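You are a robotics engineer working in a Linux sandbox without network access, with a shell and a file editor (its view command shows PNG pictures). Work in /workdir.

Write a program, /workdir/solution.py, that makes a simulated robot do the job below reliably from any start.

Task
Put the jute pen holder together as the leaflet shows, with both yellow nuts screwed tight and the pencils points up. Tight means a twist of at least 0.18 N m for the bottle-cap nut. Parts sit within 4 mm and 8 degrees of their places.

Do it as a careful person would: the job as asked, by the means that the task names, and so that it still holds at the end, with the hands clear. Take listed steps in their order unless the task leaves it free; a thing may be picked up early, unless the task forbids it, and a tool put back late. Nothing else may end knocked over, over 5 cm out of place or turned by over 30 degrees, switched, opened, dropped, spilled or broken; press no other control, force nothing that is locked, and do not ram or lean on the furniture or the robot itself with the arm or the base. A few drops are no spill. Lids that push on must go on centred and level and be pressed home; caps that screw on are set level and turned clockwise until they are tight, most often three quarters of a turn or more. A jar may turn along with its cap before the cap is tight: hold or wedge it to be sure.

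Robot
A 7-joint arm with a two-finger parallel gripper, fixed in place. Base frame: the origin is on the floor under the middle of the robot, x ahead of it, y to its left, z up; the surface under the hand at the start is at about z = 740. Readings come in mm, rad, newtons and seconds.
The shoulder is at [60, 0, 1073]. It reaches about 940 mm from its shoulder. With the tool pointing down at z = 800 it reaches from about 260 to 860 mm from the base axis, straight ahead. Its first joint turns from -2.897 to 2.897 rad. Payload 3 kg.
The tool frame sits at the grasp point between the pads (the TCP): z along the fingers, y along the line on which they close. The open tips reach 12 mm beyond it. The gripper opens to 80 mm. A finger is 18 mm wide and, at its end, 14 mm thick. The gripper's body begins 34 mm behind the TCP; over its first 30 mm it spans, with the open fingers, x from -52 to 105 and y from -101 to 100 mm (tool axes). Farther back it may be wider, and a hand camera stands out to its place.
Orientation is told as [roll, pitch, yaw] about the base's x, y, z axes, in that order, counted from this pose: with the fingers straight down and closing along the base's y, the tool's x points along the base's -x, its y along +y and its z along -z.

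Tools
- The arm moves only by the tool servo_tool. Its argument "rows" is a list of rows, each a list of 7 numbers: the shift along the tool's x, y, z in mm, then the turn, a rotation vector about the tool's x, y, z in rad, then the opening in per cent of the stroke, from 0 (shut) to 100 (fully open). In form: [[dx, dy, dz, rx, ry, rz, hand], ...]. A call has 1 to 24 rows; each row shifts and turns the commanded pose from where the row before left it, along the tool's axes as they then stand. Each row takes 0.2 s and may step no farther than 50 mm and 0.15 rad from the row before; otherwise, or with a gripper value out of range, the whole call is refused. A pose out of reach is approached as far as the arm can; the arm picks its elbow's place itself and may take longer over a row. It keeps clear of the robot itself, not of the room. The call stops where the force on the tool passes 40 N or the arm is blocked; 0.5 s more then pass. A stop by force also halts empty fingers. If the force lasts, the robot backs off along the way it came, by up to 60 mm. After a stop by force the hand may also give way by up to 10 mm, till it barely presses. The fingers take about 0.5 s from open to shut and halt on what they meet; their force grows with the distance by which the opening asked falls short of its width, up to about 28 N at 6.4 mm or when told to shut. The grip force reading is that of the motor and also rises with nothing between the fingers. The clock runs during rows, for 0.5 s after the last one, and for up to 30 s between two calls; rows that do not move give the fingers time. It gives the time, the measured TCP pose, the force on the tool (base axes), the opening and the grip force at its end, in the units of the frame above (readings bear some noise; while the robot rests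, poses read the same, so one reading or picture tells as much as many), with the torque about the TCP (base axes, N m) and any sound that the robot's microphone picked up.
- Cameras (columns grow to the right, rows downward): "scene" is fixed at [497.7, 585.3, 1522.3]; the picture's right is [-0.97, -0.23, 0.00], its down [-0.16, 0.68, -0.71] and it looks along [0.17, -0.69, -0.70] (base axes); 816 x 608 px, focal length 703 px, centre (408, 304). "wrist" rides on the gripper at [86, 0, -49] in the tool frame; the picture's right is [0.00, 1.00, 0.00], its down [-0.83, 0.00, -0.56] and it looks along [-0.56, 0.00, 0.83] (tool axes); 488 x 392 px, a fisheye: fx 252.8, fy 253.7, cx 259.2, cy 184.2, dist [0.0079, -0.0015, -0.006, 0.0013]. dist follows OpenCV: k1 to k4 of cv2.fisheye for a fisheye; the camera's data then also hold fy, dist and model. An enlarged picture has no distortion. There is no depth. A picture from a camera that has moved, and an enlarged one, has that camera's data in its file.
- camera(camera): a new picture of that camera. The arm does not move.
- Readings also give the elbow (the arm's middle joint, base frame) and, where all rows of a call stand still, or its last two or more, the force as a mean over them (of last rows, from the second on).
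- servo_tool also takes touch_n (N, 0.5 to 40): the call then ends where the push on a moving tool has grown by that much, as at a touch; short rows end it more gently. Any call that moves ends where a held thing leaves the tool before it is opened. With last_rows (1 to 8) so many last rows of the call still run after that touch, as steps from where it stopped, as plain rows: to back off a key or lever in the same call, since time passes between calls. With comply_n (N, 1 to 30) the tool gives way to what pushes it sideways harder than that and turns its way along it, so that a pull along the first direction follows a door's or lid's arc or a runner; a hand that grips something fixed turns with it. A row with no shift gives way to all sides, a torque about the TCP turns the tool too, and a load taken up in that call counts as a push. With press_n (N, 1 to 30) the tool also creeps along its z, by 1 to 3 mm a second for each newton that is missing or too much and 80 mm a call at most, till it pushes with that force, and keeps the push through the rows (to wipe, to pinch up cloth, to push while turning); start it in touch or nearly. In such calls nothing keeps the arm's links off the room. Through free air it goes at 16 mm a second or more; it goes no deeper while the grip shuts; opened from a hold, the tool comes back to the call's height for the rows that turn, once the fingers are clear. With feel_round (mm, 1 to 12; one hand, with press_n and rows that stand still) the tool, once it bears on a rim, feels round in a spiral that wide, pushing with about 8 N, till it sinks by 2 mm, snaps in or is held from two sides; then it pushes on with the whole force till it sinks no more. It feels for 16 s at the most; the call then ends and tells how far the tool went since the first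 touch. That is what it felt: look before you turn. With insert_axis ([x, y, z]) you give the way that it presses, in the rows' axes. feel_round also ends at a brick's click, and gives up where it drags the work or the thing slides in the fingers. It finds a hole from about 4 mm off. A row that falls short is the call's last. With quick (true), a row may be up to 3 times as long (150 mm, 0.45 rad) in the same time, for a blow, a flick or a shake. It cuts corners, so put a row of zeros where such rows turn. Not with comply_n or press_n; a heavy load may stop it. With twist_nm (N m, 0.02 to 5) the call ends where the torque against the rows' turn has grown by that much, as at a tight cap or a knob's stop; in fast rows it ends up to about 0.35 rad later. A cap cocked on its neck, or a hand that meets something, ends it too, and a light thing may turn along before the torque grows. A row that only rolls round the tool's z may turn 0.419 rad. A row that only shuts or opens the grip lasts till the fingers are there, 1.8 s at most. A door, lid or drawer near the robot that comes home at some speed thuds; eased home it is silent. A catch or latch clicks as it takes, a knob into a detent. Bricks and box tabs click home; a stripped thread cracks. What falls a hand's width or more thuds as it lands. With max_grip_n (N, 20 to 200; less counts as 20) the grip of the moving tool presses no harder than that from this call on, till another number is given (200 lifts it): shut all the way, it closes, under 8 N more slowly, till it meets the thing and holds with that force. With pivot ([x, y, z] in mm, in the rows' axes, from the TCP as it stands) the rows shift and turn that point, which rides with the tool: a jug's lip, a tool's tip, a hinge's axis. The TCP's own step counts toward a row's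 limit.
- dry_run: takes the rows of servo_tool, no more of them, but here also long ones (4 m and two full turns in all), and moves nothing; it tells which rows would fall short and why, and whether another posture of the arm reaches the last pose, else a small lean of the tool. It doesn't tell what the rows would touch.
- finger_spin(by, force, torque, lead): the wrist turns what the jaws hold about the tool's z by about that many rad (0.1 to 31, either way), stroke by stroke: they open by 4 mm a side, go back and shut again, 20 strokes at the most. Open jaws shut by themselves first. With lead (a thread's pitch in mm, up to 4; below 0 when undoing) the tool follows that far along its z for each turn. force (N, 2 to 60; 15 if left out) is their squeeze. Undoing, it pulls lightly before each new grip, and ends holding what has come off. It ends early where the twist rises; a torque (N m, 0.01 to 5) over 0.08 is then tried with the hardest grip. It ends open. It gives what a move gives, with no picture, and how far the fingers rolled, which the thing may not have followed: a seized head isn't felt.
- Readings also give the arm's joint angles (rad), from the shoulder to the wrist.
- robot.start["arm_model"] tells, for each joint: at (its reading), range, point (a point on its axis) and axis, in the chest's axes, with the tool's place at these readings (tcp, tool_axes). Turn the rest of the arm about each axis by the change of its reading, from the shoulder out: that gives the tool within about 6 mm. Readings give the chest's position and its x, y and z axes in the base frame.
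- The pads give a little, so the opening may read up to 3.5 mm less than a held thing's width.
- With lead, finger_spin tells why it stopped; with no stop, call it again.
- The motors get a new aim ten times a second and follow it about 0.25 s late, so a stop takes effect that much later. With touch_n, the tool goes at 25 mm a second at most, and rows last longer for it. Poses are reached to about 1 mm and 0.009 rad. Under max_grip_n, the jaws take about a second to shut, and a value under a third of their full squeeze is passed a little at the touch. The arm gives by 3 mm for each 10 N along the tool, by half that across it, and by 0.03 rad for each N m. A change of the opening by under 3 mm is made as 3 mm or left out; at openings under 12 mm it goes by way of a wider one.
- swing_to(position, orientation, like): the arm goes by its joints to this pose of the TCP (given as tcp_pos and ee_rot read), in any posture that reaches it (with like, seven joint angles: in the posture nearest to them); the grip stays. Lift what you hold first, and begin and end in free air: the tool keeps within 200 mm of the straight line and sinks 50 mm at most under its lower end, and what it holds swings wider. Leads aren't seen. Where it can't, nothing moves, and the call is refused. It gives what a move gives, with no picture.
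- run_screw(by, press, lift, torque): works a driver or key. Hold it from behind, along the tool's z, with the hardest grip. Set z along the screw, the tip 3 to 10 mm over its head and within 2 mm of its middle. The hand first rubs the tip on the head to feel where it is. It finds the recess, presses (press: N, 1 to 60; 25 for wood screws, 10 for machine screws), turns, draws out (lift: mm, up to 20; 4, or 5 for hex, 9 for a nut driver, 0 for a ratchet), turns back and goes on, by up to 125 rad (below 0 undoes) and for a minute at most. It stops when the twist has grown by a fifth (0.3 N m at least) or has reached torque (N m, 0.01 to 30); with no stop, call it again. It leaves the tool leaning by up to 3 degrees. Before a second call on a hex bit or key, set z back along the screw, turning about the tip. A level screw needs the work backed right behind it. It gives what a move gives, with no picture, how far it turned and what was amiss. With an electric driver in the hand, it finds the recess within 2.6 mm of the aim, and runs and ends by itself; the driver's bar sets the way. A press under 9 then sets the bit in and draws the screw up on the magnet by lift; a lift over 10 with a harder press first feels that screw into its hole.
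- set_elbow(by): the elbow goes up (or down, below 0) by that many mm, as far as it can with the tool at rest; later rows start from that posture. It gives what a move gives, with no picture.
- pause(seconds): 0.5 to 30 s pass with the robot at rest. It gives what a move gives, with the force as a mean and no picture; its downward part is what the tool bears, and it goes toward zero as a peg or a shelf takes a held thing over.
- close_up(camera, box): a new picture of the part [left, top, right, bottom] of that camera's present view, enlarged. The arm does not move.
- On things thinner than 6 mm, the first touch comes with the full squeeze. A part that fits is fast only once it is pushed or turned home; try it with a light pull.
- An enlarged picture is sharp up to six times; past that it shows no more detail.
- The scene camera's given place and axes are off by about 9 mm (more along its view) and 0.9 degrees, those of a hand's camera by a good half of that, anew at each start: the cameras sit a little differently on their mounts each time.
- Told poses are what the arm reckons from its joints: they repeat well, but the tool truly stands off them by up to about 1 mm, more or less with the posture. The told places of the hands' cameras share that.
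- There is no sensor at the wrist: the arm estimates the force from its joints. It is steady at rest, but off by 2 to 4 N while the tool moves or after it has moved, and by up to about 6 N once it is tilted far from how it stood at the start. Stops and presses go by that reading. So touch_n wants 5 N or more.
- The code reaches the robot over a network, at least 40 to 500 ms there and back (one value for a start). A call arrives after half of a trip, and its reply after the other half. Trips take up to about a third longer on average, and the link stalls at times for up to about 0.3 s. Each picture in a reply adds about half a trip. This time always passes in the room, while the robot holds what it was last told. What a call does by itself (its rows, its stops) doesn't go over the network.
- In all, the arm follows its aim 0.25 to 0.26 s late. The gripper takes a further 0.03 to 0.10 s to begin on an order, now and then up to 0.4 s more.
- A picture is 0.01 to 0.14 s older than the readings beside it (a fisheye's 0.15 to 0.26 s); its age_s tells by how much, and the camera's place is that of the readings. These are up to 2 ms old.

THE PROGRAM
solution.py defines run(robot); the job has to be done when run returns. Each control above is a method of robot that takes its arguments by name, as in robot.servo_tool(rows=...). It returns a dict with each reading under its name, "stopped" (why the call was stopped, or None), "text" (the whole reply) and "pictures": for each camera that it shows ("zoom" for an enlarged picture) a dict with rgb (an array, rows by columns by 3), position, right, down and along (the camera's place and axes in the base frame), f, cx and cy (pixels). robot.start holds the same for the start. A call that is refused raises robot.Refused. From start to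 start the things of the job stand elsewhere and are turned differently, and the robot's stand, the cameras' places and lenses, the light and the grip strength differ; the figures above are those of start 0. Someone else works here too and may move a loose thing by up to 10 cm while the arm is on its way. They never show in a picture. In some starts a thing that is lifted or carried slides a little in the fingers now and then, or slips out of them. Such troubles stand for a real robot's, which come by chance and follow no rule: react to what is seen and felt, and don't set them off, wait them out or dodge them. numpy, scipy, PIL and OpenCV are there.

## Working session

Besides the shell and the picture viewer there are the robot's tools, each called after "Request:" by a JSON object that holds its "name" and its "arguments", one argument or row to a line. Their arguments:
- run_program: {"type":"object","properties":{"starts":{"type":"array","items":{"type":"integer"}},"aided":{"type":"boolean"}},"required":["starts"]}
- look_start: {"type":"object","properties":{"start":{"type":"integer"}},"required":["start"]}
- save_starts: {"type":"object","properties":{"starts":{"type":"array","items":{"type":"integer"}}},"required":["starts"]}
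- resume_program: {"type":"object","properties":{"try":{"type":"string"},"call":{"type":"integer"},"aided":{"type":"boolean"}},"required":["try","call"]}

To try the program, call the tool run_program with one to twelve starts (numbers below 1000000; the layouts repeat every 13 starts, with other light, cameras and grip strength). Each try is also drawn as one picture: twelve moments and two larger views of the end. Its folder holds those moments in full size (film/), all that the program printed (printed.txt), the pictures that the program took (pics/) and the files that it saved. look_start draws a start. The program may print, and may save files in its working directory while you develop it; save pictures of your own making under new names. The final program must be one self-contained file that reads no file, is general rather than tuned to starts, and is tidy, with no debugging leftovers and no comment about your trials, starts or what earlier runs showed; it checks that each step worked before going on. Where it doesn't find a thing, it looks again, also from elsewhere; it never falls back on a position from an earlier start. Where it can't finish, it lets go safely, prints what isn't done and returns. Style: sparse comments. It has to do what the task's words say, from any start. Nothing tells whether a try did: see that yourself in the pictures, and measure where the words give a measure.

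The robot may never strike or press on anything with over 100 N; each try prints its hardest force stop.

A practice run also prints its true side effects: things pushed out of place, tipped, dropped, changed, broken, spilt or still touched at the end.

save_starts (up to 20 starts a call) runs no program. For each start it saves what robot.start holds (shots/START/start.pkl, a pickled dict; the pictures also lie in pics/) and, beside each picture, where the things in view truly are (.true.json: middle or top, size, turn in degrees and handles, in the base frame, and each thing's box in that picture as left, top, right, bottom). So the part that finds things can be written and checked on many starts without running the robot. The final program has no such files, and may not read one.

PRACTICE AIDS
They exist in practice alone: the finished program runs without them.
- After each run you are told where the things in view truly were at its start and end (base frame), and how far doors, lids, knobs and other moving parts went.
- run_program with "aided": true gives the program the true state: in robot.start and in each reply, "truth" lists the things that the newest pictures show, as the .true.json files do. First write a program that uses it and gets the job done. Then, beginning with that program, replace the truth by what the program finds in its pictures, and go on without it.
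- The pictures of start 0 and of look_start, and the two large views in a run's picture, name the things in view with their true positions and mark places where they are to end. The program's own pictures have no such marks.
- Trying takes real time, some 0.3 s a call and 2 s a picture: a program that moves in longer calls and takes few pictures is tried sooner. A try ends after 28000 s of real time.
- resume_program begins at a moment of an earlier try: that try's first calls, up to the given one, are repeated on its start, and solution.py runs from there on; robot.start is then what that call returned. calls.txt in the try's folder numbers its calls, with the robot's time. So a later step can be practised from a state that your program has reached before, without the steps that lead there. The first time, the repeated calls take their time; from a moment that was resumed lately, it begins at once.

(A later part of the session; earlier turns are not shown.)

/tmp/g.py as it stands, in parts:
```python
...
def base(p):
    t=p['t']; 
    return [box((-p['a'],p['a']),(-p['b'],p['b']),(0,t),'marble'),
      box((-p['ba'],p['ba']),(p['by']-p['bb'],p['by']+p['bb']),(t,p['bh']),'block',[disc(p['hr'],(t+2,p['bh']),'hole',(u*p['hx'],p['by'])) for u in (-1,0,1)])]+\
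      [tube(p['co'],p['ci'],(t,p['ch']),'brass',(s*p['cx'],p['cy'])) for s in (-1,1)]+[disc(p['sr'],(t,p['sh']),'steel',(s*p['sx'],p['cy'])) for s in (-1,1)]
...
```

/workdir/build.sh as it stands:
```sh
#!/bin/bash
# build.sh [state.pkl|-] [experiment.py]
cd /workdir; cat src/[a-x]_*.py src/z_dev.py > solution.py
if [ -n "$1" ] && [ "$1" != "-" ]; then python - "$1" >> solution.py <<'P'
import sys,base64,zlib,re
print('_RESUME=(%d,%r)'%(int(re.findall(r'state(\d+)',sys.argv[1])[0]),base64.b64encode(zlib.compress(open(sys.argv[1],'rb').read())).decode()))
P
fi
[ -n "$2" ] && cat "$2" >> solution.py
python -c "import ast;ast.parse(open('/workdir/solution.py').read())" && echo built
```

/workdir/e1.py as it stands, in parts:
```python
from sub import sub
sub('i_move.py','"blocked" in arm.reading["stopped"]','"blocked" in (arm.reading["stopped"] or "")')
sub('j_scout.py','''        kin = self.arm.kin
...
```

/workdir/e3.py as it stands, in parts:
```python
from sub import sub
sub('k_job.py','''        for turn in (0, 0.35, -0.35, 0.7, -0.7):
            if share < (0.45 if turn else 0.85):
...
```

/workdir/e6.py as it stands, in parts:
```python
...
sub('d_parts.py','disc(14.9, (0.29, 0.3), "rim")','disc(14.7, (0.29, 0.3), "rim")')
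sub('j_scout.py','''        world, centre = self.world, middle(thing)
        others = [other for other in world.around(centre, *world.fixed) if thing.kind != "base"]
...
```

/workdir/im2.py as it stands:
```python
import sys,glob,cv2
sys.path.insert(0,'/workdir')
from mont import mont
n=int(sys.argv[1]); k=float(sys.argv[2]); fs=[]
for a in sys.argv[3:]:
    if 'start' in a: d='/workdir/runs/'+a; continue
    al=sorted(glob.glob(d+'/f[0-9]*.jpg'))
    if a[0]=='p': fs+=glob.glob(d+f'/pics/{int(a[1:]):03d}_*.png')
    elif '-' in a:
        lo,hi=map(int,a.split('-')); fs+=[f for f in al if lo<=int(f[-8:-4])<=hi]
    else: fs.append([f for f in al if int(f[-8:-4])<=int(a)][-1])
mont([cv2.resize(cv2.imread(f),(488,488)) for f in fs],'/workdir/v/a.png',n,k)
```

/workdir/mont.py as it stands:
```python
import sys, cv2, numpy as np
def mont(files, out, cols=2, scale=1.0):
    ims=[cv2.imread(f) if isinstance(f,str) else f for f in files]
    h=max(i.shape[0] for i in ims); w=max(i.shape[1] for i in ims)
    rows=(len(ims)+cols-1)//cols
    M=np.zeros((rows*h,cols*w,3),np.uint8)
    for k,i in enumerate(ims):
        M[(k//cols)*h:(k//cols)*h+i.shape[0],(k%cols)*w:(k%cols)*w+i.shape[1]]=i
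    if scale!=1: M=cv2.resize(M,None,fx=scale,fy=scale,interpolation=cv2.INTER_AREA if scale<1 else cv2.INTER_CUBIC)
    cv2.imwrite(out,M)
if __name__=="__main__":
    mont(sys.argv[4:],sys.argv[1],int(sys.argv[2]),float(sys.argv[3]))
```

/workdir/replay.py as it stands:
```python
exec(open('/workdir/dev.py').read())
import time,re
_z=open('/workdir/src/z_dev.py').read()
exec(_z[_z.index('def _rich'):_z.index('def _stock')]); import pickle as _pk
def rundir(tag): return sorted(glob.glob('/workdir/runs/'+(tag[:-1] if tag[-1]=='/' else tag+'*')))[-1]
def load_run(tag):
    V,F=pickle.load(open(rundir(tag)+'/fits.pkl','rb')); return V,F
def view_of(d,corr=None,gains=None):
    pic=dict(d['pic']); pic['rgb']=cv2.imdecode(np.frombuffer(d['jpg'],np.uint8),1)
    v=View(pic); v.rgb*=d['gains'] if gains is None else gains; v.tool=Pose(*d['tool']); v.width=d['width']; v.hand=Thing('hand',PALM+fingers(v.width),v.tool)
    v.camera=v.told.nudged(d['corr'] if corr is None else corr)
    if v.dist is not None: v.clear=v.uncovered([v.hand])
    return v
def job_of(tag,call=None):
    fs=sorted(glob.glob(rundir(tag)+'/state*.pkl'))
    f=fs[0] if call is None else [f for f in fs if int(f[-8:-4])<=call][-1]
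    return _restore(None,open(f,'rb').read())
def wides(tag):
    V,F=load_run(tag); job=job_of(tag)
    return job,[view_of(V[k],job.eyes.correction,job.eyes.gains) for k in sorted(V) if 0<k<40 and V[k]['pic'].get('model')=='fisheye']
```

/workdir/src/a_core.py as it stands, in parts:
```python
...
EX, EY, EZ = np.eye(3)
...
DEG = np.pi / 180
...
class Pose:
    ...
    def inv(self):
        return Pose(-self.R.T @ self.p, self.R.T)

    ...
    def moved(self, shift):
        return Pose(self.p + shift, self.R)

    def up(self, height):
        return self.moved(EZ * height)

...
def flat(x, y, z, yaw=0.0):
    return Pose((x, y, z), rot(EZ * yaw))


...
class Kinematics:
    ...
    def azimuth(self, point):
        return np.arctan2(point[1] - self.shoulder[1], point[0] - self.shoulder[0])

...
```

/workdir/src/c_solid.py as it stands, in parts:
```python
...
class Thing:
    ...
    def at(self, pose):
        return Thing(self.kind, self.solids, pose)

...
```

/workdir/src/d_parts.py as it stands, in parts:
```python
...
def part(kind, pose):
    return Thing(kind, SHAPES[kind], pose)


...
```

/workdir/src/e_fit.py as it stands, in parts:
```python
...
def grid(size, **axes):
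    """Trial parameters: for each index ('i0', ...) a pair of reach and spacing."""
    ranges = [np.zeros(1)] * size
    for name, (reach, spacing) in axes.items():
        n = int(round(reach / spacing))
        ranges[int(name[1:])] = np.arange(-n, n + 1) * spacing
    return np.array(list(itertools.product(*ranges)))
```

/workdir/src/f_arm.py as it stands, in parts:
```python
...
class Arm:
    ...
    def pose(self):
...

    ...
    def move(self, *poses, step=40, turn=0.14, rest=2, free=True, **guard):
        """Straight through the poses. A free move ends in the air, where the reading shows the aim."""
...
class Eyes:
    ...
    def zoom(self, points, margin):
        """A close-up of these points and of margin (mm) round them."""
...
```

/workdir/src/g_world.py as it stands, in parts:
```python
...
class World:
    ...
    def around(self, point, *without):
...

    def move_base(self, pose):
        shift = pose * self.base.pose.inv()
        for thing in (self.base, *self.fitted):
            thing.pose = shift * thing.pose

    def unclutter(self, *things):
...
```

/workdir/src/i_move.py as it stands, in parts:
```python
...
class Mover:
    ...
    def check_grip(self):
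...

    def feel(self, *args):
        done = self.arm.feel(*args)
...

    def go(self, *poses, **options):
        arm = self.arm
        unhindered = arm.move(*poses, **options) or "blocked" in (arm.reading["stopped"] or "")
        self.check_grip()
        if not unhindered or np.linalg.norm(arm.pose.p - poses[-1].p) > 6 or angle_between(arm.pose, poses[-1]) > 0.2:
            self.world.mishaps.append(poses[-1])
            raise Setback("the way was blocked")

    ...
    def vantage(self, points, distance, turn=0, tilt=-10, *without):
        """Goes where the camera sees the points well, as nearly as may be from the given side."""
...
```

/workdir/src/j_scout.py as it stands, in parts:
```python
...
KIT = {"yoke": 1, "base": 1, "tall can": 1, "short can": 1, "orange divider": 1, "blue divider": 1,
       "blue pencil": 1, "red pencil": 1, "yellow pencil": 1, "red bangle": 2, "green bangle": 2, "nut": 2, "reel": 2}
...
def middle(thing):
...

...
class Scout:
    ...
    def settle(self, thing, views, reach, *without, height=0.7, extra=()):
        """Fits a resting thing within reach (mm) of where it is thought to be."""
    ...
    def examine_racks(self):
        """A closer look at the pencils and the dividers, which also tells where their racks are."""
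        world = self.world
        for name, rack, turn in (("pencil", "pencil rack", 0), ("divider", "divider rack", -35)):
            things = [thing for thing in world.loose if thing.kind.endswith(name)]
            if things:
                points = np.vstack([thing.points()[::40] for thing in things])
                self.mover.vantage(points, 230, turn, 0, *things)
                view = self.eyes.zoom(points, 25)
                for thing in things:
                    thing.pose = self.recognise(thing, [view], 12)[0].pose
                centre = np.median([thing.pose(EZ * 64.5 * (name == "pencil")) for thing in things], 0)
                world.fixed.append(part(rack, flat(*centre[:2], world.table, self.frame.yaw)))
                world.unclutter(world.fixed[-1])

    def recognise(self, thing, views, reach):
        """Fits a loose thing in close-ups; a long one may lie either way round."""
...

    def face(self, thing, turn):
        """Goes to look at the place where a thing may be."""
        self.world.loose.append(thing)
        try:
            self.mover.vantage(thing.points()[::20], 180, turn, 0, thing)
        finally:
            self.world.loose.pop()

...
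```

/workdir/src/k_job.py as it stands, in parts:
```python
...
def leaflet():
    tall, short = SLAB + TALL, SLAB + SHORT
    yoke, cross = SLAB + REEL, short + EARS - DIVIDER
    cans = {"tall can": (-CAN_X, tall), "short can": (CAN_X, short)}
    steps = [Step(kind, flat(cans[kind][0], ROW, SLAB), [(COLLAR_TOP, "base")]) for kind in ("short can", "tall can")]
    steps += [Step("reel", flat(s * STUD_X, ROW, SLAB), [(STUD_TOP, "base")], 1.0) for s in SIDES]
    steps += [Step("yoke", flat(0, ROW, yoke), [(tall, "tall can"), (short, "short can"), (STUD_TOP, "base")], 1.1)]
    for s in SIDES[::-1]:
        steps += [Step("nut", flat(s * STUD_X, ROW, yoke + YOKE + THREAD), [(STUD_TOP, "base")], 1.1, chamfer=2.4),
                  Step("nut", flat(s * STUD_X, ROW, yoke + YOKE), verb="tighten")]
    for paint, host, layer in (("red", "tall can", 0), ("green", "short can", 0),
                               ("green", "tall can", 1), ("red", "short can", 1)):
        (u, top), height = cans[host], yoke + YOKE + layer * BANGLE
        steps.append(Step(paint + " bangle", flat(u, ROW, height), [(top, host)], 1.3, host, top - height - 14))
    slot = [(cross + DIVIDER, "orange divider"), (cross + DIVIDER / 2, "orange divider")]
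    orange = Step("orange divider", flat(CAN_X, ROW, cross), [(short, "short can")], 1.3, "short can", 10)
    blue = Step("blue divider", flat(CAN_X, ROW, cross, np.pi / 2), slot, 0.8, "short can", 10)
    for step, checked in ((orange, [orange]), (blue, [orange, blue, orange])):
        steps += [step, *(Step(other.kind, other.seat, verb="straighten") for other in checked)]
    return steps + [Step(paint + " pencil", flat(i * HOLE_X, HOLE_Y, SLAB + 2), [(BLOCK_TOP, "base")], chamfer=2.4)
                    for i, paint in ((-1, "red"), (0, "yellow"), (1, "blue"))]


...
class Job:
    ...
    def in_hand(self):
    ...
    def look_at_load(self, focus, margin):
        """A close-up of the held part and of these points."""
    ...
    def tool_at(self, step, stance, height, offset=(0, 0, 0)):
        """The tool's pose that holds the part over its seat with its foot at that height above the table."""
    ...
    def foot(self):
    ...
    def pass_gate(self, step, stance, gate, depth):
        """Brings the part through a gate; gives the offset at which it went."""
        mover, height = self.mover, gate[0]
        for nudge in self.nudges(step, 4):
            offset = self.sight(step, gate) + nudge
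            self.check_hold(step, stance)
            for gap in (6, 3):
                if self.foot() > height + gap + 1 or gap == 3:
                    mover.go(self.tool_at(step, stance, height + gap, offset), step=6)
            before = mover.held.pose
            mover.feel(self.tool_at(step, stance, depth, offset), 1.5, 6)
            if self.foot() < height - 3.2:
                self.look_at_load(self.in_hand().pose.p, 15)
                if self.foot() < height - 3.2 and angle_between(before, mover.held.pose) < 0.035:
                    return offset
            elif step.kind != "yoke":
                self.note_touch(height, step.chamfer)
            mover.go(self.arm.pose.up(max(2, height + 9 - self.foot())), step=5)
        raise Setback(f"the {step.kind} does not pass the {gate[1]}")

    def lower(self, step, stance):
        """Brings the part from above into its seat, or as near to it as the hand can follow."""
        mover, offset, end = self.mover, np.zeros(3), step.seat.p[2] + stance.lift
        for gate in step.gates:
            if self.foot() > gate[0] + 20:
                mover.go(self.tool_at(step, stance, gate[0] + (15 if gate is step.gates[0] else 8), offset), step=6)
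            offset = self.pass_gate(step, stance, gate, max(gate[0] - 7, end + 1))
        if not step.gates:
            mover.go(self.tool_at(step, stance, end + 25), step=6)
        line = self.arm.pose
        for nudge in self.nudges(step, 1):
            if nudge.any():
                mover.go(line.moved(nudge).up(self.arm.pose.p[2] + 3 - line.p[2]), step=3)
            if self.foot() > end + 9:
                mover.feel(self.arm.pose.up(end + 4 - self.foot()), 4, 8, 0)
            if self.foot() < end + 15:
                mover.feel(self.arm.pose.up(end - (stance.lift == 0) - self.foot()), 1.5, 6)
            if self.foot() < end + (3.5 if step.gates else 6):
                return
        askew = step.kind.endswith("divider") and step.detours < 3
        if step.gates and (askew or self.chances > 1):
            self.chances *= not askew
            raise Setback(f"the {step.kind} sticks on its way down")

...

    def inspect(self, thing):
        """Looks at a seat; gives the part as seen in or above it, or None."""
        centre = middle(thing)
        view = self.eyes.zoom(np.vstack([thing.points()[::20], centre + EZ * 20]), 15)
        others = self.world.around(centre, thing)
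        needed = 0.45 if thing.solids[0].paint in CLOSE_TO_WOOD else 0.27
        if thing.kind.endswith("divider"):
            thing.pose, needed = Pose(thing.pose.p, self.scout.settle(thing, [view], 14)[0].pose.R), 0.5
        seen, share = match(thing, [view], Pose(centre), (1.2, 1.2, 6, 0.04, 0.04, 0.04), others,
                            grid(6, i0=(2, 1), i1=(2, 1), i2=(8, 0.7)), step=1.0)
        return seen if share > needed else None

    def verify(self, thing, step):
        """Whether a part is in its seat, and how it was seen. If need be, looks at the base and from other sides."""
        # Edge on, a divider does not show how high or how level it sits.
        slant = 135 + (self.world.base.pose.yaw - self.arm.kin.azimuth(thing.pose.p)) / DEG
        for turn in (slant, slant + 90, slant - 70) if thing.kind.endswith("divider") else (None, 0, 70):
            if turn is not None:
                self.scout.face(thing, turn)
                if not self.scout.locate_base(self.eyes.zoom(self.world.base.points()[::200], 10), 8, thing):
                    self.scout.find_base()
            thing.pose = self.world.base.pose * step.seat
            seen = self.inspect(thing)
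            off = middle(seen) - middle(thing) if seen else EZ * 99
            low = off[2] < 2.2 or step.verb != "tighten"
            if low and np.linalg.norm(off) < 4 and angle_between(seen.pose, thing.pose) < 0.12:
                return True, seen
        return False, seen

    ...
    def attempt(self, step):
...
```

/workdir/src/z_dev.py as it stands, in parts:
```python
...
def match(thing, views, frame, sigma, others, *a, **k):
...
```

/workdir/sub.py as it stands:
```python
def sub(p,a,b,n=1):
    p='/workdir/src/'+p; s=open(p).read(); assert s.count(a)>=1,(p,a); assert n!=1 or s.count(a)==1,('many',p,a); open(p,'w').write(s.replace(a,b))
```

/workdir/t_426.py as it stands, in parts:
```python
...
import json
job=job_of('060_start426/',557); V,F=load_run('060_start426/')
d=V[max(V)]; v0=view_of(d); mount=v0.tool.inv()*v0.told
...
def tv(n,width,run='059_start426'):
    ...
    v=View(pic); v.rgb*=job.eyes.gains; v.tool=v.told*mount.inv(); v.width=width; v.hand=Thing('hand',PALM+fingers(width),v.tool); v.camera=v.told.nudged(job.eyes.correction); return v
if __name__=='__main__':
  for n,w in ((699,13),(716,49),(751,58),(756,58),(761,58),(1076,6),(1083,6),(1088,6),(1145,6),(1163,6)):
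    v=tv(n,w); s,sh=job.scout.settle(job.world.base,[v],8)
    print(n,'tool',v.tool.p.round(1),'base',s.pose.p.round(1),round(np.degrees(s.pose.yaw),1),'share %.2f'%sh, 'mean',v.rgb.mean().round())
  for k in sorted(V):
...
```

```bash
cd /workdir && cat > t_426b.py <<'E'
src=open('t_426.py').read(); exec(src[:src.index("if __name__")])
import copy
w=copy.deepcopy(job.world); w.base.pose=flat(700,170,740,-1.65)
for i in range(1,61):
    w.move_base(flat(700,170,740,-1.65+1e-3*np.sin(i)))
    if i%10==0 or 45<i<56: print(i,'%.1e'%np.abs(w.base.pose.R.T@w.base.pose.R-np.eye(3)).max(),end='; ')
print()
def perch(job,thing,views):
    centre=middle(thing); others=job.world.around(centre,thing); out=[]
    for h in (4,16,28):
        t=time.time()
        s,sh=match(thing.at(thing.pose.up(h)),views,Pose(centre+EZ*h),(5,5,6,.15,.15,.15),others,grid(6,i0=(6,2),i1=(6,2),i2=(7,1)),(6,4,2.5,1.2,.8),2)
        print('  h',h,'share %.2f'%sh,middle(s).round(1),'lean %.1f'%np.degrees(s.pose.lean),'yaw %.1f'%np.degrees(s.pose.yaw),'%.1fs'%(time.time()-t))
j=job_of('060_start426/',516); j.world.move_base(flat(711,172.4,j.world.table,-94.8*DEG))
j.world.loose=[t for t in j.world.loose if t.kind!='blue divider']
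th=part('blue divider',j.world.base.pose*j.left[0].seat)
for ns in ((752,757,762),(1004,1009,1014)):
    print(ns); perch(j,th,[tv(n,58) for n in ns])
for n in (752,757,762,1004,1009,1014):
    v=tv(n,58); c=middle(th); t2=th.at(Pose(th.pose.p,j.scout.settle(th,[v],14)[0].pose.R))
    s,sh=match(t2,[v],Pose(c),(1.2,1.2,6,.04,.04,.04),j.world.around(c),grid(6,i0=(2,1),i1=(2,1),i2=(8,.7)),step=1.0); print(n,'single %.2f'%sh,(middle(s)-c).round(1))
for run,call,kind in (('060_start428/',165,'short can'),('054_start156/',572,'orange divider')):
    j=job_of(run,call); V,F=load_run(run); ks=sorted({f[0] for f in F if f[1]==kind and f[0]>=call})[:3]
    st=[s for s in leaflet() if s.kind==kind][0]; print(run,ks,[t.kind for t in j.world.fitted])
    perch(j,part(kind,j.world.base.pose*st.seat),[view_of(V[k]) for k in ks])
E
OMP_NUM_THREADS=1 python t_426b.py; grep -n "truth err" runs/060_start428/log.txt | awk -F'[][]' '$2+0>=165 && $2+0<=210' | cut -c1-120 | head -8
```

```text
corr [-4.12  -4.719 -2.948 -3.626  3.818  3.199] table 739.5604109150365 gains [1.    1.086 1.174] base [711.874 172.143 739.56 ] -95.15658580561622
10 1.1e-13; 20 1.1e-10; 30 1.1e-07; 40 1.1e-04; 46 7.3e-03; 47 1.5e-02; 48 2.9e-02; 49 5.7e-02; 50 1.1e-01; 51 2.1e-01; 52 3.7e-01; 53 6.1e-01; 54 8.5e-01; 55 9.8e-01; 60 1.0e+00; 
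(752, 757, 762)
  h 4 share 0.78 [724.5 139.5 833.8] lean 4.6 yaw -4.7 0.4s
  h 16 share 0.78 [724.5 139.5 833.8] lean 4.6 yaw -4.7 0.4s
  h 28 share 0.78 [724.5 139.5 833.8] lean 4.6 yaw -4.7 0.4s
(1004, 1009, 1014)
  h 4 share 0.48 [725.2 139.6 828.3] lean 4.0 yaw -5.3 0.5s
  h 16 share 0.83 [724.4 139.7 833.8] lean 4.7 yaw -4.8 0.4s
  h 28 share 0.83 [724.4 139.7 833.8] lean 4.7 yaw -4.8 0.5s
752 single 0.28 [-0.4  0.3 -1.5]
757 single 0.01 [0.1 0.3 2.4]
762 single 0.38 [-0.  -0.7  4.3]
1004 single 0.08 [ 0.1 -0.5 -4.1]
1009 single 0.01 [0.1 0.3 2.9]
1014 single 0.52 [1. 0. 9.]
060_start428/ [166, 169, 174] []
  h 4 share 0.77 [555.8 291.8 795.1] lean 6.8 yaw -83.3 0.2s
  h 16 share 0.28 [552.9 293.6 804.8] lean 2.2 yaw -83.1 0.2s
  h 28 share 0.27 [556.5 297.3 821.9] lean 1.7 yaw -83.1 0.2s
054_start156/ [577, 582, 587] ['short can', 'tall can', 'reel', 'reel', 'yoke', 'nut', 'nut', 'red bangle', 'green bangle', 'green bangle', 'red bangle']
  h 4 share 0.20 [ 662.1 -115.4  820.6] lean 1.5 yaw -137.9 0.8s
  h 16 share 0.15 [ 664.4 -114.4  831.3] lean 4.1 yaw -137.7 1.0s
  h 28 share 0.20 [ 664.2 -114.   842.2] lean 2.6 yaw -137.4 1.1s
260:[ 166  333.9]         truth err [-1.36  4.91  4.07] tilt 7 mine 0.3
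262:[ 168  336.1]         truth err [-0.65  0.6  -1.26] tilt 0 mine 0.0
264:[ 169  336.1]         truth err [-2.14  4.39  0.18] tilt 7 mine 0.9
266:[ 173  342.6]         truth err [-0.54  0.63 -0.6 ] tilt 0 mine 0.0
268:[ 174  342.6]         truth err [-1.69  4.43 -9.65] tilt 7 mine 2.5
274:[ 178  349.6]         truth err [ 6.6  -3.63 -9.63] tilt 7 mine 2.5
276:[ 178  349.6]         truth err [ 9.36 -0.52 -9.79] tilt 7 mine 2.5
282:[ 178  349.6]         truth err [ 6.47 -3.74 -9.58] tilt 7 mine 2.5
```

```bash
cd /workdir && python - <<'E'
from sub import sub
sub('g_world.py', '''        shift = pose * self.base.pose.inv()
        for thing in (self.base, *self.fitted):
            thing.pose = shift * thing.pose
''', '''        shift, self.base.pose = pose * self.base.pose.inv(), pose
        for thing in self.fitted:
            thing.pose = shift * thing.pose
''')
sub('i_move.py', '''    def go(self, *poses, **options):
''', '''    def ease(self, pose):
        """To a pose close to other things; tells whether nothing was met."""
        done = self.arm.move(pose, step=5, touch_n=12)
        self.check_grip()
        return done

    def go(self, *poses, **options):
''')
sub('k_job.py', '''            for gap in (6, 3):
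                if self.foot() > height + gap + 1 or gap == 3:
                    mover.go(self.tool_at(step, stance, height + gap, offset), step=6)
            before = mover.held.pose
            mover.feel(self.tool_at(step, stance, depth, offset), 1.5, 6)
''', '''            before, gaps = mover.held.pose, (6, 3) if self.foot() > height + 7 else (3,)
            if all(mover.ease(self.tool_at(step, stance, height + gap, offset)) for gap in gaps):
                mover.feel(self.tool_at(step, stance, depth, offset), 1.5, 6)
''')
sub('k_job.py', '''                mover.go(self.tool_at(step, stance, gate[0] + (15 if gate is step.gates[0] else 8), offset), step=6)
''', '''                mover.ease(self.tool_at(step, stance, gate[0] + (15 if gate is step.gates[0] else 8), offset))
''')
sub('k_job.py', '''            mover.go(self.tool_at(step, stance, end + 25), step=6)
''', '''            mover.ease(self.tool_at(step, stance, end + 25))
''')
sub('k_job.py', '''            if self.foot() < end + (3.5 if step.gates else 6):
                return
''', '''            if self.foot() < end + (3.5 if step.gates else 6):
                return
            self.look_at_load(self.in_hand().pose.p, 15)
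''')
sub('k_job.py', '''    def inspect(self, thing):
        """Looks at a seat; gives the part as seen in or above it, or None."""
        centre = middle(thing)
        view = self.eyes.zoom(np.vstack([thing.points()[::20], centre + EZ * 20]), 15)
        others = self.world.around(centre, thing)
''', '''    def inspect(self, thing, view):
        """The part as one view shows it in or just above its seat, or None."""
        centre = middle(thing)
        others = self.world.around(centre, thing)
''')
sub('k_job.py', '''        slant = 135 + (self.world.base.pose.yaw - self.arm.kin.azimuth(thing.pose.p)) / DEG
''', '''        slant, views = 135 + (self.world.base.pose.yaw - self.arm.kin.azimuth(thing.pose.p)) / DEG, []
''')
sub('k_job.py', '''            seen = self.inspect(thing)
''', '''            views.append(self.eyes.zoom(np.vstack([thing.points()[::20], middle(thing) + EZ * 20]), 15))
            seen = (len(views) > 1 and self.scout.perched(thing, views)) or self.inspect(thing, views[-1])
''')
sub('j_scout.py', '''    def face(self, thing, turn):
''', '''    def perched(self, thing, views):
        """The part as views from several sides show it, in its seat or caught above it; or None."""
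        others = self.world.around(middle(thing), thing)
        fits = [match(guess, views, Pose(middle(guess)), (5, 5, 6, 0.15, 0.15, 0.15), others,
                      grid(6, i0=(6, 2), i1=(6, 2), i2=(7, 1)), (6, 4, 2.5, 1.2, 0.8), 2)
                for guess in (thing.at(thing.pose.up(height)) for height in (4, 16, 28))]
        seen, share = max(fits, key=lambda pair: pair[1] - 0.003 * pair[0].pose.p[2])
        self.confirmed = seen if share > 0.55 else None
        return self.confirmed

    def face(self, thing, turn):
''')
sub('j_scout.py', '''                points = np.vstack([thing.points()[::40] for thing in things])
                self.mover.vantage(points, 230, turn, 0, *things)
                view = self.eyes.zoom(points, 25)
                for thing in things:
                    thing.pose = self.recognise(thing, [view], 12)[0].pose
''', '''                missing = [kind for kind in KIT if kind.endswith(name) and all(t.kind != kind for t in things)]
                points = np.vstack([thing.points()[::40] for thing in things])
                self.mover.vantage(points, 230, turn, 0, *things)
                view = self.eyes.zoom(points, 75 if missing else 25)
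                for thing in things:
                    thing.pose = self.recognise(thing, [view], 12)[0].pose
                for kind in missing:
                    places = [things[0].pose.moved(self.frame.R[:, 1] * shift) for shift in (-72, -40, 40, 72)]
                    seen, share = max((self.recognise(part(kind, pose), [view], 12) for pose in places),
                                      key=lambda pair: pair[1])
                    if share > 0.45:
                        things.append(seen)
                        world.loose.append(seen)
''')
E
cat src/[a-x]_*.py | awk 'length>120'; grep -n "inspect(" src/*.py; python - <<'E'
exec(open('/workdir/replay.py').read())
V,F=load_run('060_start428/'); job=job_of('060_start428/')
for name in ('divider','pencil'):
  k=[f[0] for f in F if f[1].endswith(name) and f[0]<70][-1]; v=view_of(V[k])
  things=[t for t in job.world.loose if t.kind.endswith(name)]; job.world.fixed=job.world.fixed[:2]
  job.world.loose=[t for t in job.world.loose if t not in things[1:]]
  for kind in [k for k in KIT if k.endswith(name) and k!=things[0].kind]:
    t=time.time(); r=[job.scout.recognise(part(kind,things[0].pose.moved(job.scout.frame.R[:,1]*s)),[v],12) for s in (-72,-40,40,72)]
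    print(kind,[(round(float(sh),2),middle(s).round().tolist()) for s,sh in r],'%.1fs'%(time.time()-t))
E
awk '$1>=640 && $1<=712' runs/059_start426/calls.txt | awk '{printf "%s:%s ", $1, substr($4,1,2)}'
```

```text
src/k_job.py:375:    def inspect(self, thing, view):
src/k_job.py:397:            seen = (len(views) > 1 and self.scout.perched(thing, views)) or self.inspect(thing, views[-1])
blue divider [(0.0, [545.0, 523.0, 771.0]), (0.0, [589.0, 537.0, 771.0]), (0.64, [673.0, 543.0, 771.0]), (0.35, [678.0, 543.0, 771.0])] 1.9s
red pencil [(0.18, [556.0, 129.0, 757.0]), (0.06, [579.0, 125.0, 757.0]), (0.97, [666.0, 120.0, 757.0]), (0.97, [666.0, 120.0, 757.0])] 5.0s
yellow pencil [(0.18, [556.0, 129.0, 757.0]), (0.06, [599.0, 125.0, 757.0]), (0.74, [700.0, 122.0, 757.0]), (0.75, [700.0, 122.0, 757.0])] 5.1s
640:se 641:se 642:se 643:sw 644:se 645:se 646:cl 647:cl 648:cl 649:sw 650:se 651:se 652:cl 653:se 654:se 655:se 656:se 657:se 658:se 659:sw 660:se 661:se 662:cl 663:se 664:cl 665:se 666:se 667:se 668:cl 669:se 670:cl 671:se 672:se 673:se 674:se 675:cl 676:se 677:se 678:se 679:cl 680:se 681:se 682:se 683:se 684:se 685:se 686:se 687:se 688:se 689:se 690:se 691:se 692:se 693:sw 694:se 695:se 696:cl 697:cl 698:sw 699:se 700:se 701:cl 702:cl 703:sw 704:se 705:se 706:cl 707:cl 708:sw 709:se 710:se 711:cl 712:sw 
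```

```bash
cd /workdir && cat > x_426.py <<'E'
_LIM=[10,3000]
def _experiment(job):
    arm=job.arm; arm.reading=arm.robot.start; arm.aim=arm.pose; arm.opening=arm.width; _S["calls"]=692
    job.world.move_base(flat(*job.world.base.pose.p, job.world.base.pose.yaw))
    job.world.loose=[t for t in job.world.loose if t.kind!="blue divider"]
    job.astray=part("blue divider", job.world.base.pose*job.left[0].seat); job.left[0].detours=1
    while len(job.left)>2 and job.left[0].attempts<8 and job.scout.searches<1: job.attempt(job.left[0])
E
./build.sh runs/060_start426/state0516.pkl x_426.py
```

```text
built
```

Request:
{"name": "resume_program", "arguments": {
  "try": "059_start426",
  "call": 692,
  "aided": true
}}

```text
start 426: the program ran to its end; ended at 1261 s after 80 calls; force stops 0; side effects: none; picture: runs/061_start426/film.png
truly, at the start (base frame, mm): marble pen holder base middle [713.0, 172.0, 773.0], turned -94.0 degrees; tall twine-wound can middle [779.0, 463.0, 798.0], turned -134.0 degrees; short twine-wound can middle [672.0, 370.0, 775.0], turned -139.0 degrees; white cotton reel middle [712.0, 465.0, 757.0], turned 104.0 degrees; white cotton reel middle [490.0, 102.0, 757.0], turned 65.0 degrees; plywood yoke middle [843.0, 174.0, 758.0], turned -90.0 degrees; red bangle middle [531.0, 211.0, 746.0], turned 150.0 degrees; green bangle middle [643.0, -58.0, 746.0], turned 71.0 degrees; green bangle middle [579.0, 96.0, 746.0], turned -2.0 degrees; red bangle middle [500.0, -89.0, 746.0], turned 122.0 degrees; orange divider middle [805.0, 379.0, 772.0], turned -90.0 degrees; blue divider middle [849.0, 379.0, 772.0], turned -90.0 degrees; red colouring pencil middle [820.0, -46.0, 758.0], turned -180.0 degrees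; yellow colouring pencil middle [854.0, -45.0, 758.0], turned 0.0 degrees; blue colouring pencil middle [782.0, -46.0, 758.0], turned 0.0 degrees; bottle-cap nut middle [522.0, 457.0, 747.0], turned -154.0 degrees
truly, at the end (base frame, mm): marble pen holder base middle [711.0, 172.0, 773.0], turned -95.0 degrees; tall twine-wound can middle [731.0, 205.0, 816.0], turned -108.0 degrees; short twine-wound can middle [725.0, 139.0, 793.0], turned -155.0 degrees; white cotton reel middle [718.0, 66.0, 775.0], turned -132.0 degrees; white cotton reel middle [736.0, 275.0, 775.0], turned 100.0 degrees; plywood yoke middle [728.0, 171.0, 794.0], turned -95.0 degrees; red bangle middle [731.0, 204.0, 803.0], turned 143.0 degrees; green bangle middle [726.0, 140.0, 803.0], turned 26.0 degrees; green bangle middle [731.0, 204.0, 815.0], turned 5.0 degrees; red bangle middle [726.0, 140.0, 815.0], turned 80.0 degrees; orange divider middle [725.0, 139.0, 816.0], turned -95.0 degrees; blue divider middle [724.0, 138.0, 816.0], turned 175.0 degrees; red colouring pencil middle [674.0, 218.0, 829.0], turned 16.0 degrees; yellow colouring pencil middle [854.0, -45.0, 758.0], turned 0.0 degrees; blue colouring pencil middle [782.0, -46.0, 758.0], turned 0.0 degrees; bottle-cap nut middle [736.0, 276.0, 804.0], turned -20.0 degrees
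calls 772 clock 1260.5 left 2 setbacks 0
```

```bash
cd /workdir; python an.py 061_start426 | cut -c1-300; cat > x_cans.py <<'E'
_LIM=[10,3000]
def _experiment(job):
    job.shaken=[t for t in job.world.fitted if t.kind.endswith("can")]
    while job.left[0].kind.endswith("can") and job.left[0].attempts<8 and job.scout.searches<2: job.attempt(job.left[0])
E
./build.sh runs/060_start428/state0162.pkl x_cans.py
```

```text
##### 061_start426

 692 blue divider   b95 41(e10.2) b64 82 b91 82 False
 707 blue divider   c0.1+0.3 t-10 rm12.0 sl 134: 90 |put c0.5 rm6.0 l0: 89 b75 87 o81 89 > 84 o67 88 > low48.0 b96 93 True
 743 orange divider 86
 744 blue divider   93
 745 orange divider 89
 746 red pencil     c0.4+1.3 t70 rm2.0 sl 47: 98 |put c0.5 rm7.3 l0: 73 b86 84 b86 87 > low21.2 99(e2.4) True
built
```

Request:
{"name": "resume_program", "arguments": {
  "try": "060_start428",
  "call": 162,
  "aided": true
}}

```text
start 428: the program ran to its end; ended at 971 s after 306 calls; force stops 0; side effects: none; picture: runs/062_start428/film.png
truly, at the start (base frame, mm): marble pen holder base middle [534.0, 326.0, 773.0], turned -84.0 degrees; tall twine-wound can middle [434.0, 558.0, 798.0], turned -88.0 degrees; short twine-wound can middle [532.0, 551.0, 775.0], turned -34.0 degrees; white cotton reel middle [301.0, 450.0, 757.0], turned -87.0 degrees; white cotton reel middle [316.0, 539.0, 757.0], turned 3.0 degrees; plywood yoke middle [678.0, 336.0, 758.0], turned -87.0 degrees; red bangle middle [464.0, 84.0, 746.0], turned -85.0 degrees; green bangle middle [360.0, 182.0, 746.0], turned 138.0 degrees; green bangle middle [323.0, 71.0, 746.0], turned 148.0 degrees; red bangle middle [554.0, 128.0, 746.0], turned -120.0 degrees; orange divider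 middle [629.0, 539.0, 772.0], turned -87.0 degrees; blue divider middle [673.0, 541.0, 772.0], turned -87.0 degrees; red colouring pencil middle [667.0, 116.0, 758.0], turned -177.0 degrees; yellow colouring pencil middle [701.0, 118.0, 758.0], turned 3.0 degrees; blue colouring pencil middle [629.0, 114.0, 758.0], turned 3.0 degrees; bottle-cap nut middle [665.0, 643.0, 747.0], turned -3.0 degrees
truly, at the end (base frame, mm): marble pen holder base middle [534.0, 328.0, 773.0], turned -84.0 degrees; tall twine-wound can middle [525.0, 368.0, 794.0], turned 4.0 degrees; short twine-wound can middle [371.0, 317.0, 765.0], turned -89.0 degrees; white cotton reel middle [301.0, 450.0, 757.0], turned -87.0 degrees; white cotton reel middle [316.0, 539.0, 757.0], turned 3.0 degrees; plywood yoke middle [678.0, 336.0, 758.0], turned -87.0 degrees; red bangle middle [464.0, 84.0, 746.0], turned -85.0 degrees; green bangle middle [360.0, 182.0, 746.0], turned 138.0 degrees; green bangle middle [323.0, 71.0, 746.0], turned 148.0 degrees; red bangle middle [554.0, 128.0, 746.0], turned -120.0 degrees; orange divider middle [629.0, 539.0, 772.0], turned -87.0 degrees; blue divider middle [673.0, 541.0, 772.0], turned -87.0 degrees; red colouring pencil middle [667.0, 116.0, 758.0], turned -177.0 degrees; yellow colouring pencil middle [701.0, 118.0, 758.0], turned 3.0 degrees; blue colouring pencil middle [629.0, 114.0, 758.0], turned 3.0 degrees; bottle-cap nut middle [437.0, 209.0, 747.0], turned 35.0 degrees
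Trying to fit the short can: the short can is not to be found.
calls 468 clock 970.1 left 22 setbacks 1
```

```bash
cd /workdir && cp final_v3.py solution.py; python an.py 062_start428 | cut -c1-900; python im2.py 7 0.42 062_start428/ 162-300 >/dev/null
```

```text
##### 062_start428

 162 tall can      
 165 short can      17(e7.9) b83(e1.8) 59 b68 61(e1.8) False
 174 short can      c0.0+0.1 t-0 rm7.6 sl 226: 69(e2.0) |put c0.1 rm3.7 l0: 93(e2.0) b88(e1.7) 72(e1.9) b86(e2.0) 91(e2.4) > STOP3 low19.6 12 b71(e1.9) 16 b67 14 <SEARCH short can [552.82 296.07 792.42]> 33(e13.1) <CONFIRM False short can [554.  266.  792.4] tilt 0 TRUTH [([554.0, 280.0, 801.0], -47.0, 29)]> 24 <CONFIRM False short can [614.9 299.5 764.1] tilt 90 TRUTH [([554.0, 280.0, 801.0], -47.0, 29)]> 28 <CONFIRM False short can [609.4 363.3 764.1] tilt 90 TRUTH [([554.0, 280.0, 801.0], -47.0, 29)]> 27 <CONFIRM False short can [568.6 269.6 774.4] tilt 0 TRUTH [([554.0, 280.0, 801.0], -47.0, 29)]> 32 <CONFIRM False short can [622.1 129.4 764.1] tilt 90 TRUTH [([554.0, 280.0, 801.0], -47.0, 29)]> 20 <CONFIRM False short can [615.2 321.5 764.1] tilt 90 TRUTH [([554.0, 280.0, 801.0], -47.0, 29)]> <!!! SETBACK the short can is not to be found>
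 286 short can      16 b74(e1.7) 15 b67 16 <SEARCH short can [552.82 296.07 792.42]> 19 <CONFIRM False short can [554.3 278.9 801.5] tilt 155 TRUTH [([554.0, 280.0, 801.0], -47.0, 29)]> 23 <CONFIRM False short can [605.  381.7 764.1] tilt 90 TRUTH [([554.0, 280.0, 801.0], -47.0, 29)]> 27 <CONFIRM False short can [615.8 299.4 764.1] tilt 90 TRUTH [([554.0, 280.0, 801.0], -47.0, 29)]> 27 <CONFIRM False short can [610.7 339.  764.1] tilt 90 TRUTH [([554.0, 280.0, 801.0], -47.0, 29)]> 24 <CONFIRM False short can [557.5 274.7 782.1] tilt 90 TRUTH [([554.0, 280.0, 801.0], -47.0, 29)]> 20(e2.7) <CONFIRM False short can [543.7 307.6 782.1] tilt 90 TRUTH [([554.0, 280.0, 801.0], -47.0, 29)]> 21 <CONFIRM False short can [304.5 139.8 764.1] tilt 90 TRUTH [([554.0, 280.0, 801.0], -47.0, 29)]> 17 <CONFIRM False short can [717.6 228.  764.1] tilt 90 TRUTH [([554.0, 280.0, 801.0], -47.0, 29)]> 26 <CONF
 430 short can      <planning rough=True True 9.1s> STOPOVER c7.0+0.6 t78 rm4.4 sl 32: 43(e3.4) 79 |put c12.2 rm12.0 l0: 92(e1.6) low24.9
 451 short can      c2.9+0.2 t54 rm10.0 sl 230: 76(e1.8)
 456 short can      c1.6+0.6 t40 rm12.0 sl 89: 89(e2.0)
 461 short can      c2.9+0.5 t54 rm6.8 sl 210: 68(e3.2)
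 466 short can      <planning rough=True True 4.4s> STOPOVER c5.7+1.1 t51 rm5.1 sl 184: 78(e3.1)
```

View /workdir/v/a.png

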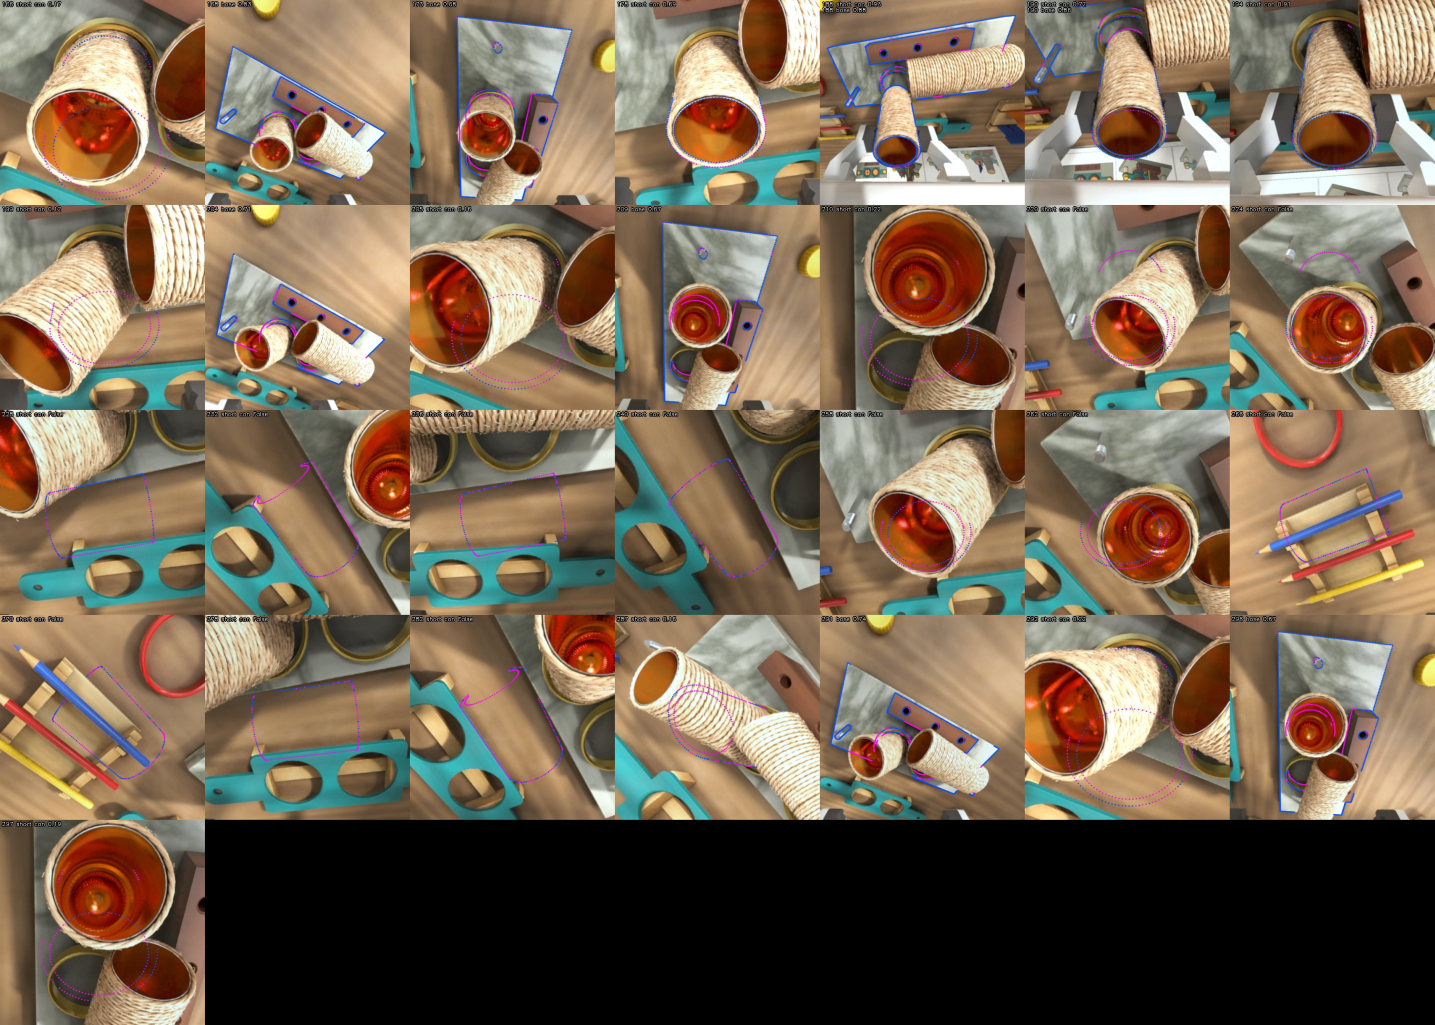

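```bash
cd /workdir && ls src && cat src/[a-x]_*.py > solution.py && cp solution.py final_v4.py && wc -l solution.py && awk 'length>120' solution.py | wc -l && python -m py_compile solution.py && python -m pyflakes solution.py 2>&1 | head; diff final_v3.py final_v4.py
```

```text
a_core.py
b_view.py
c_solid.py
d_parts.py
e_fit.py
f_arm.py
g_chart.py
g_world.py
h_plan.py
i_move.py
j_scout.py
k_job.py
z_dev.py
2538 solution.py
0
python3.13: No module named pyflakes
1007,1008c1007,1008
<         shift = pose * self.base.pose.inv()
<         for thing in (self.base, *self.fitted):
---
>         shift, self.base.pose = pose * self.base.pose.inv(), pose
>         for thing in self.fitted:
1397a1398,1403
>     def ease(self, pose):
>         """To a pose close to other things; tells whether nothing was met."""
>         done = self.arm.move(pose, step=5, touch_n=12)
>         self.check_grip()
>         return done
> 
1803a1810
>                 missing = [kind for kind in KIT if kind.endswith(name) and all(t.kind != kind for t in things)]
1806c1813
<                 view = self.eyes.zoom(points, 25)
---
>                 view = self.eyes.zoom(points, 75 if missing else 25)
1808a1816,1822
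>                 for kind in missing:
>                     places = [things[0].pose.moved(self.frame.R[:, 1] * shift) for shift in (-72, -40, 40, 72)]
>                     seen, share = max((self.recognise(part(kind, pose), [view], 12) for pose in places),
>                                       key=lambda pair: pair[1])
>                     if share > 0.45:
>                         things.append(seen)
>                         world.loose.append(seen)
1834a1849,1858
>     def perched(self, thing, views):
>         """The part as views from several sides show it, in its seat or caught above it; or None."""
>         others = self.world.around(middle(thing), thing)
>         fits = [match(guess, views, Pose(middle(guess)), (5, 5, 6, 0.15, 0.15, 0.15), others,
>                       grid(6, i0=(6, 2), i1=(6, 2), i2=(7, 1)), (6, 4, 2.5, 1.2, 0.8), 2)
>                 for guess in (thing.at(thing.pose.up(height)) for height in (4, 16, 28))]
>         seen, share = max(fits, key=lambda pair: pair[1] - 0.003 * pair[0].pose.p[2])
>         self.confirmed = seen if share > 0.55 else None
>         return self.confirmed
> 
2226,2230c2250,2252
<             for gap in (6, 3):
<                 if self.foot() > height + gap + 1 or gap == 3:
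<                     mover.go(self.tool_at(step, stance, height + gap, offset), step=6)
<             before = mover.held.pose
<             mover.feel(self.tool_at(step, stance, depth, offset), 1.5, 6)
---
>             before, gaps = mover.held.pose, (6, 3) if self.foot() > height + 7 else (3,)
>             if all(mover.ease(self.tool_at(step, stance, height + gap, offset)) for gap in gaps):
>                 mover.feel(self.tool_at(step, stance, depth, offset), 1.5, 6)
2245c2267
<                 mover.go(self.tool_at(step, stance, gate[0] + (15 if gate is step.gates[0] else 8), offset), step=6)
---
>                 mover.ease(self.tool_at(step, stance, gate[0] + (15 if gate is step.gates[0] else 8), offset))
2248c2270
<             mover.go(self.tool_at(step, stance, end + 25), step=6)
---
>             mover.ease(self.tool_at(step, stance, end + 25))
2258a2281
>             self.look_at_load(self.in_hand().pose.p, 15)
2306,2307c2329,2330
<     def inspect(self, thing):
<         """Looks at a seat; gives the part as seen in or above it, or None."""
---
>     def inspect(self, thing, view):
>         """The part as one view shows it in or just above its seat, or None."""
2309d2331
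<         view = self.eyes.zoom(np.vstack([thing.points()[::20], centre + EZ * 20]), 15)
2321c2343
<         slant = 135 + (self.world.base.pose.yaw - self.arm.kin.azimuth(thing.pose.p)) / DEG
---
>         slant, views = 135 + (self.world.base.pose.yaw - self.arm.kin.azimuth(thing.pose.p)) / DEG, []
2328c2350,2351
<             seen = self.inspect(thing)
---
>             views.append(self.eyes.zoom(np.vstack([thing.points()[::20], middle(thing) + EZ * 20]), 15))
>             seen = (len(views) > 1 and self.scout.perched(thing, views)) or self.inspect(thing, views[-1])
```

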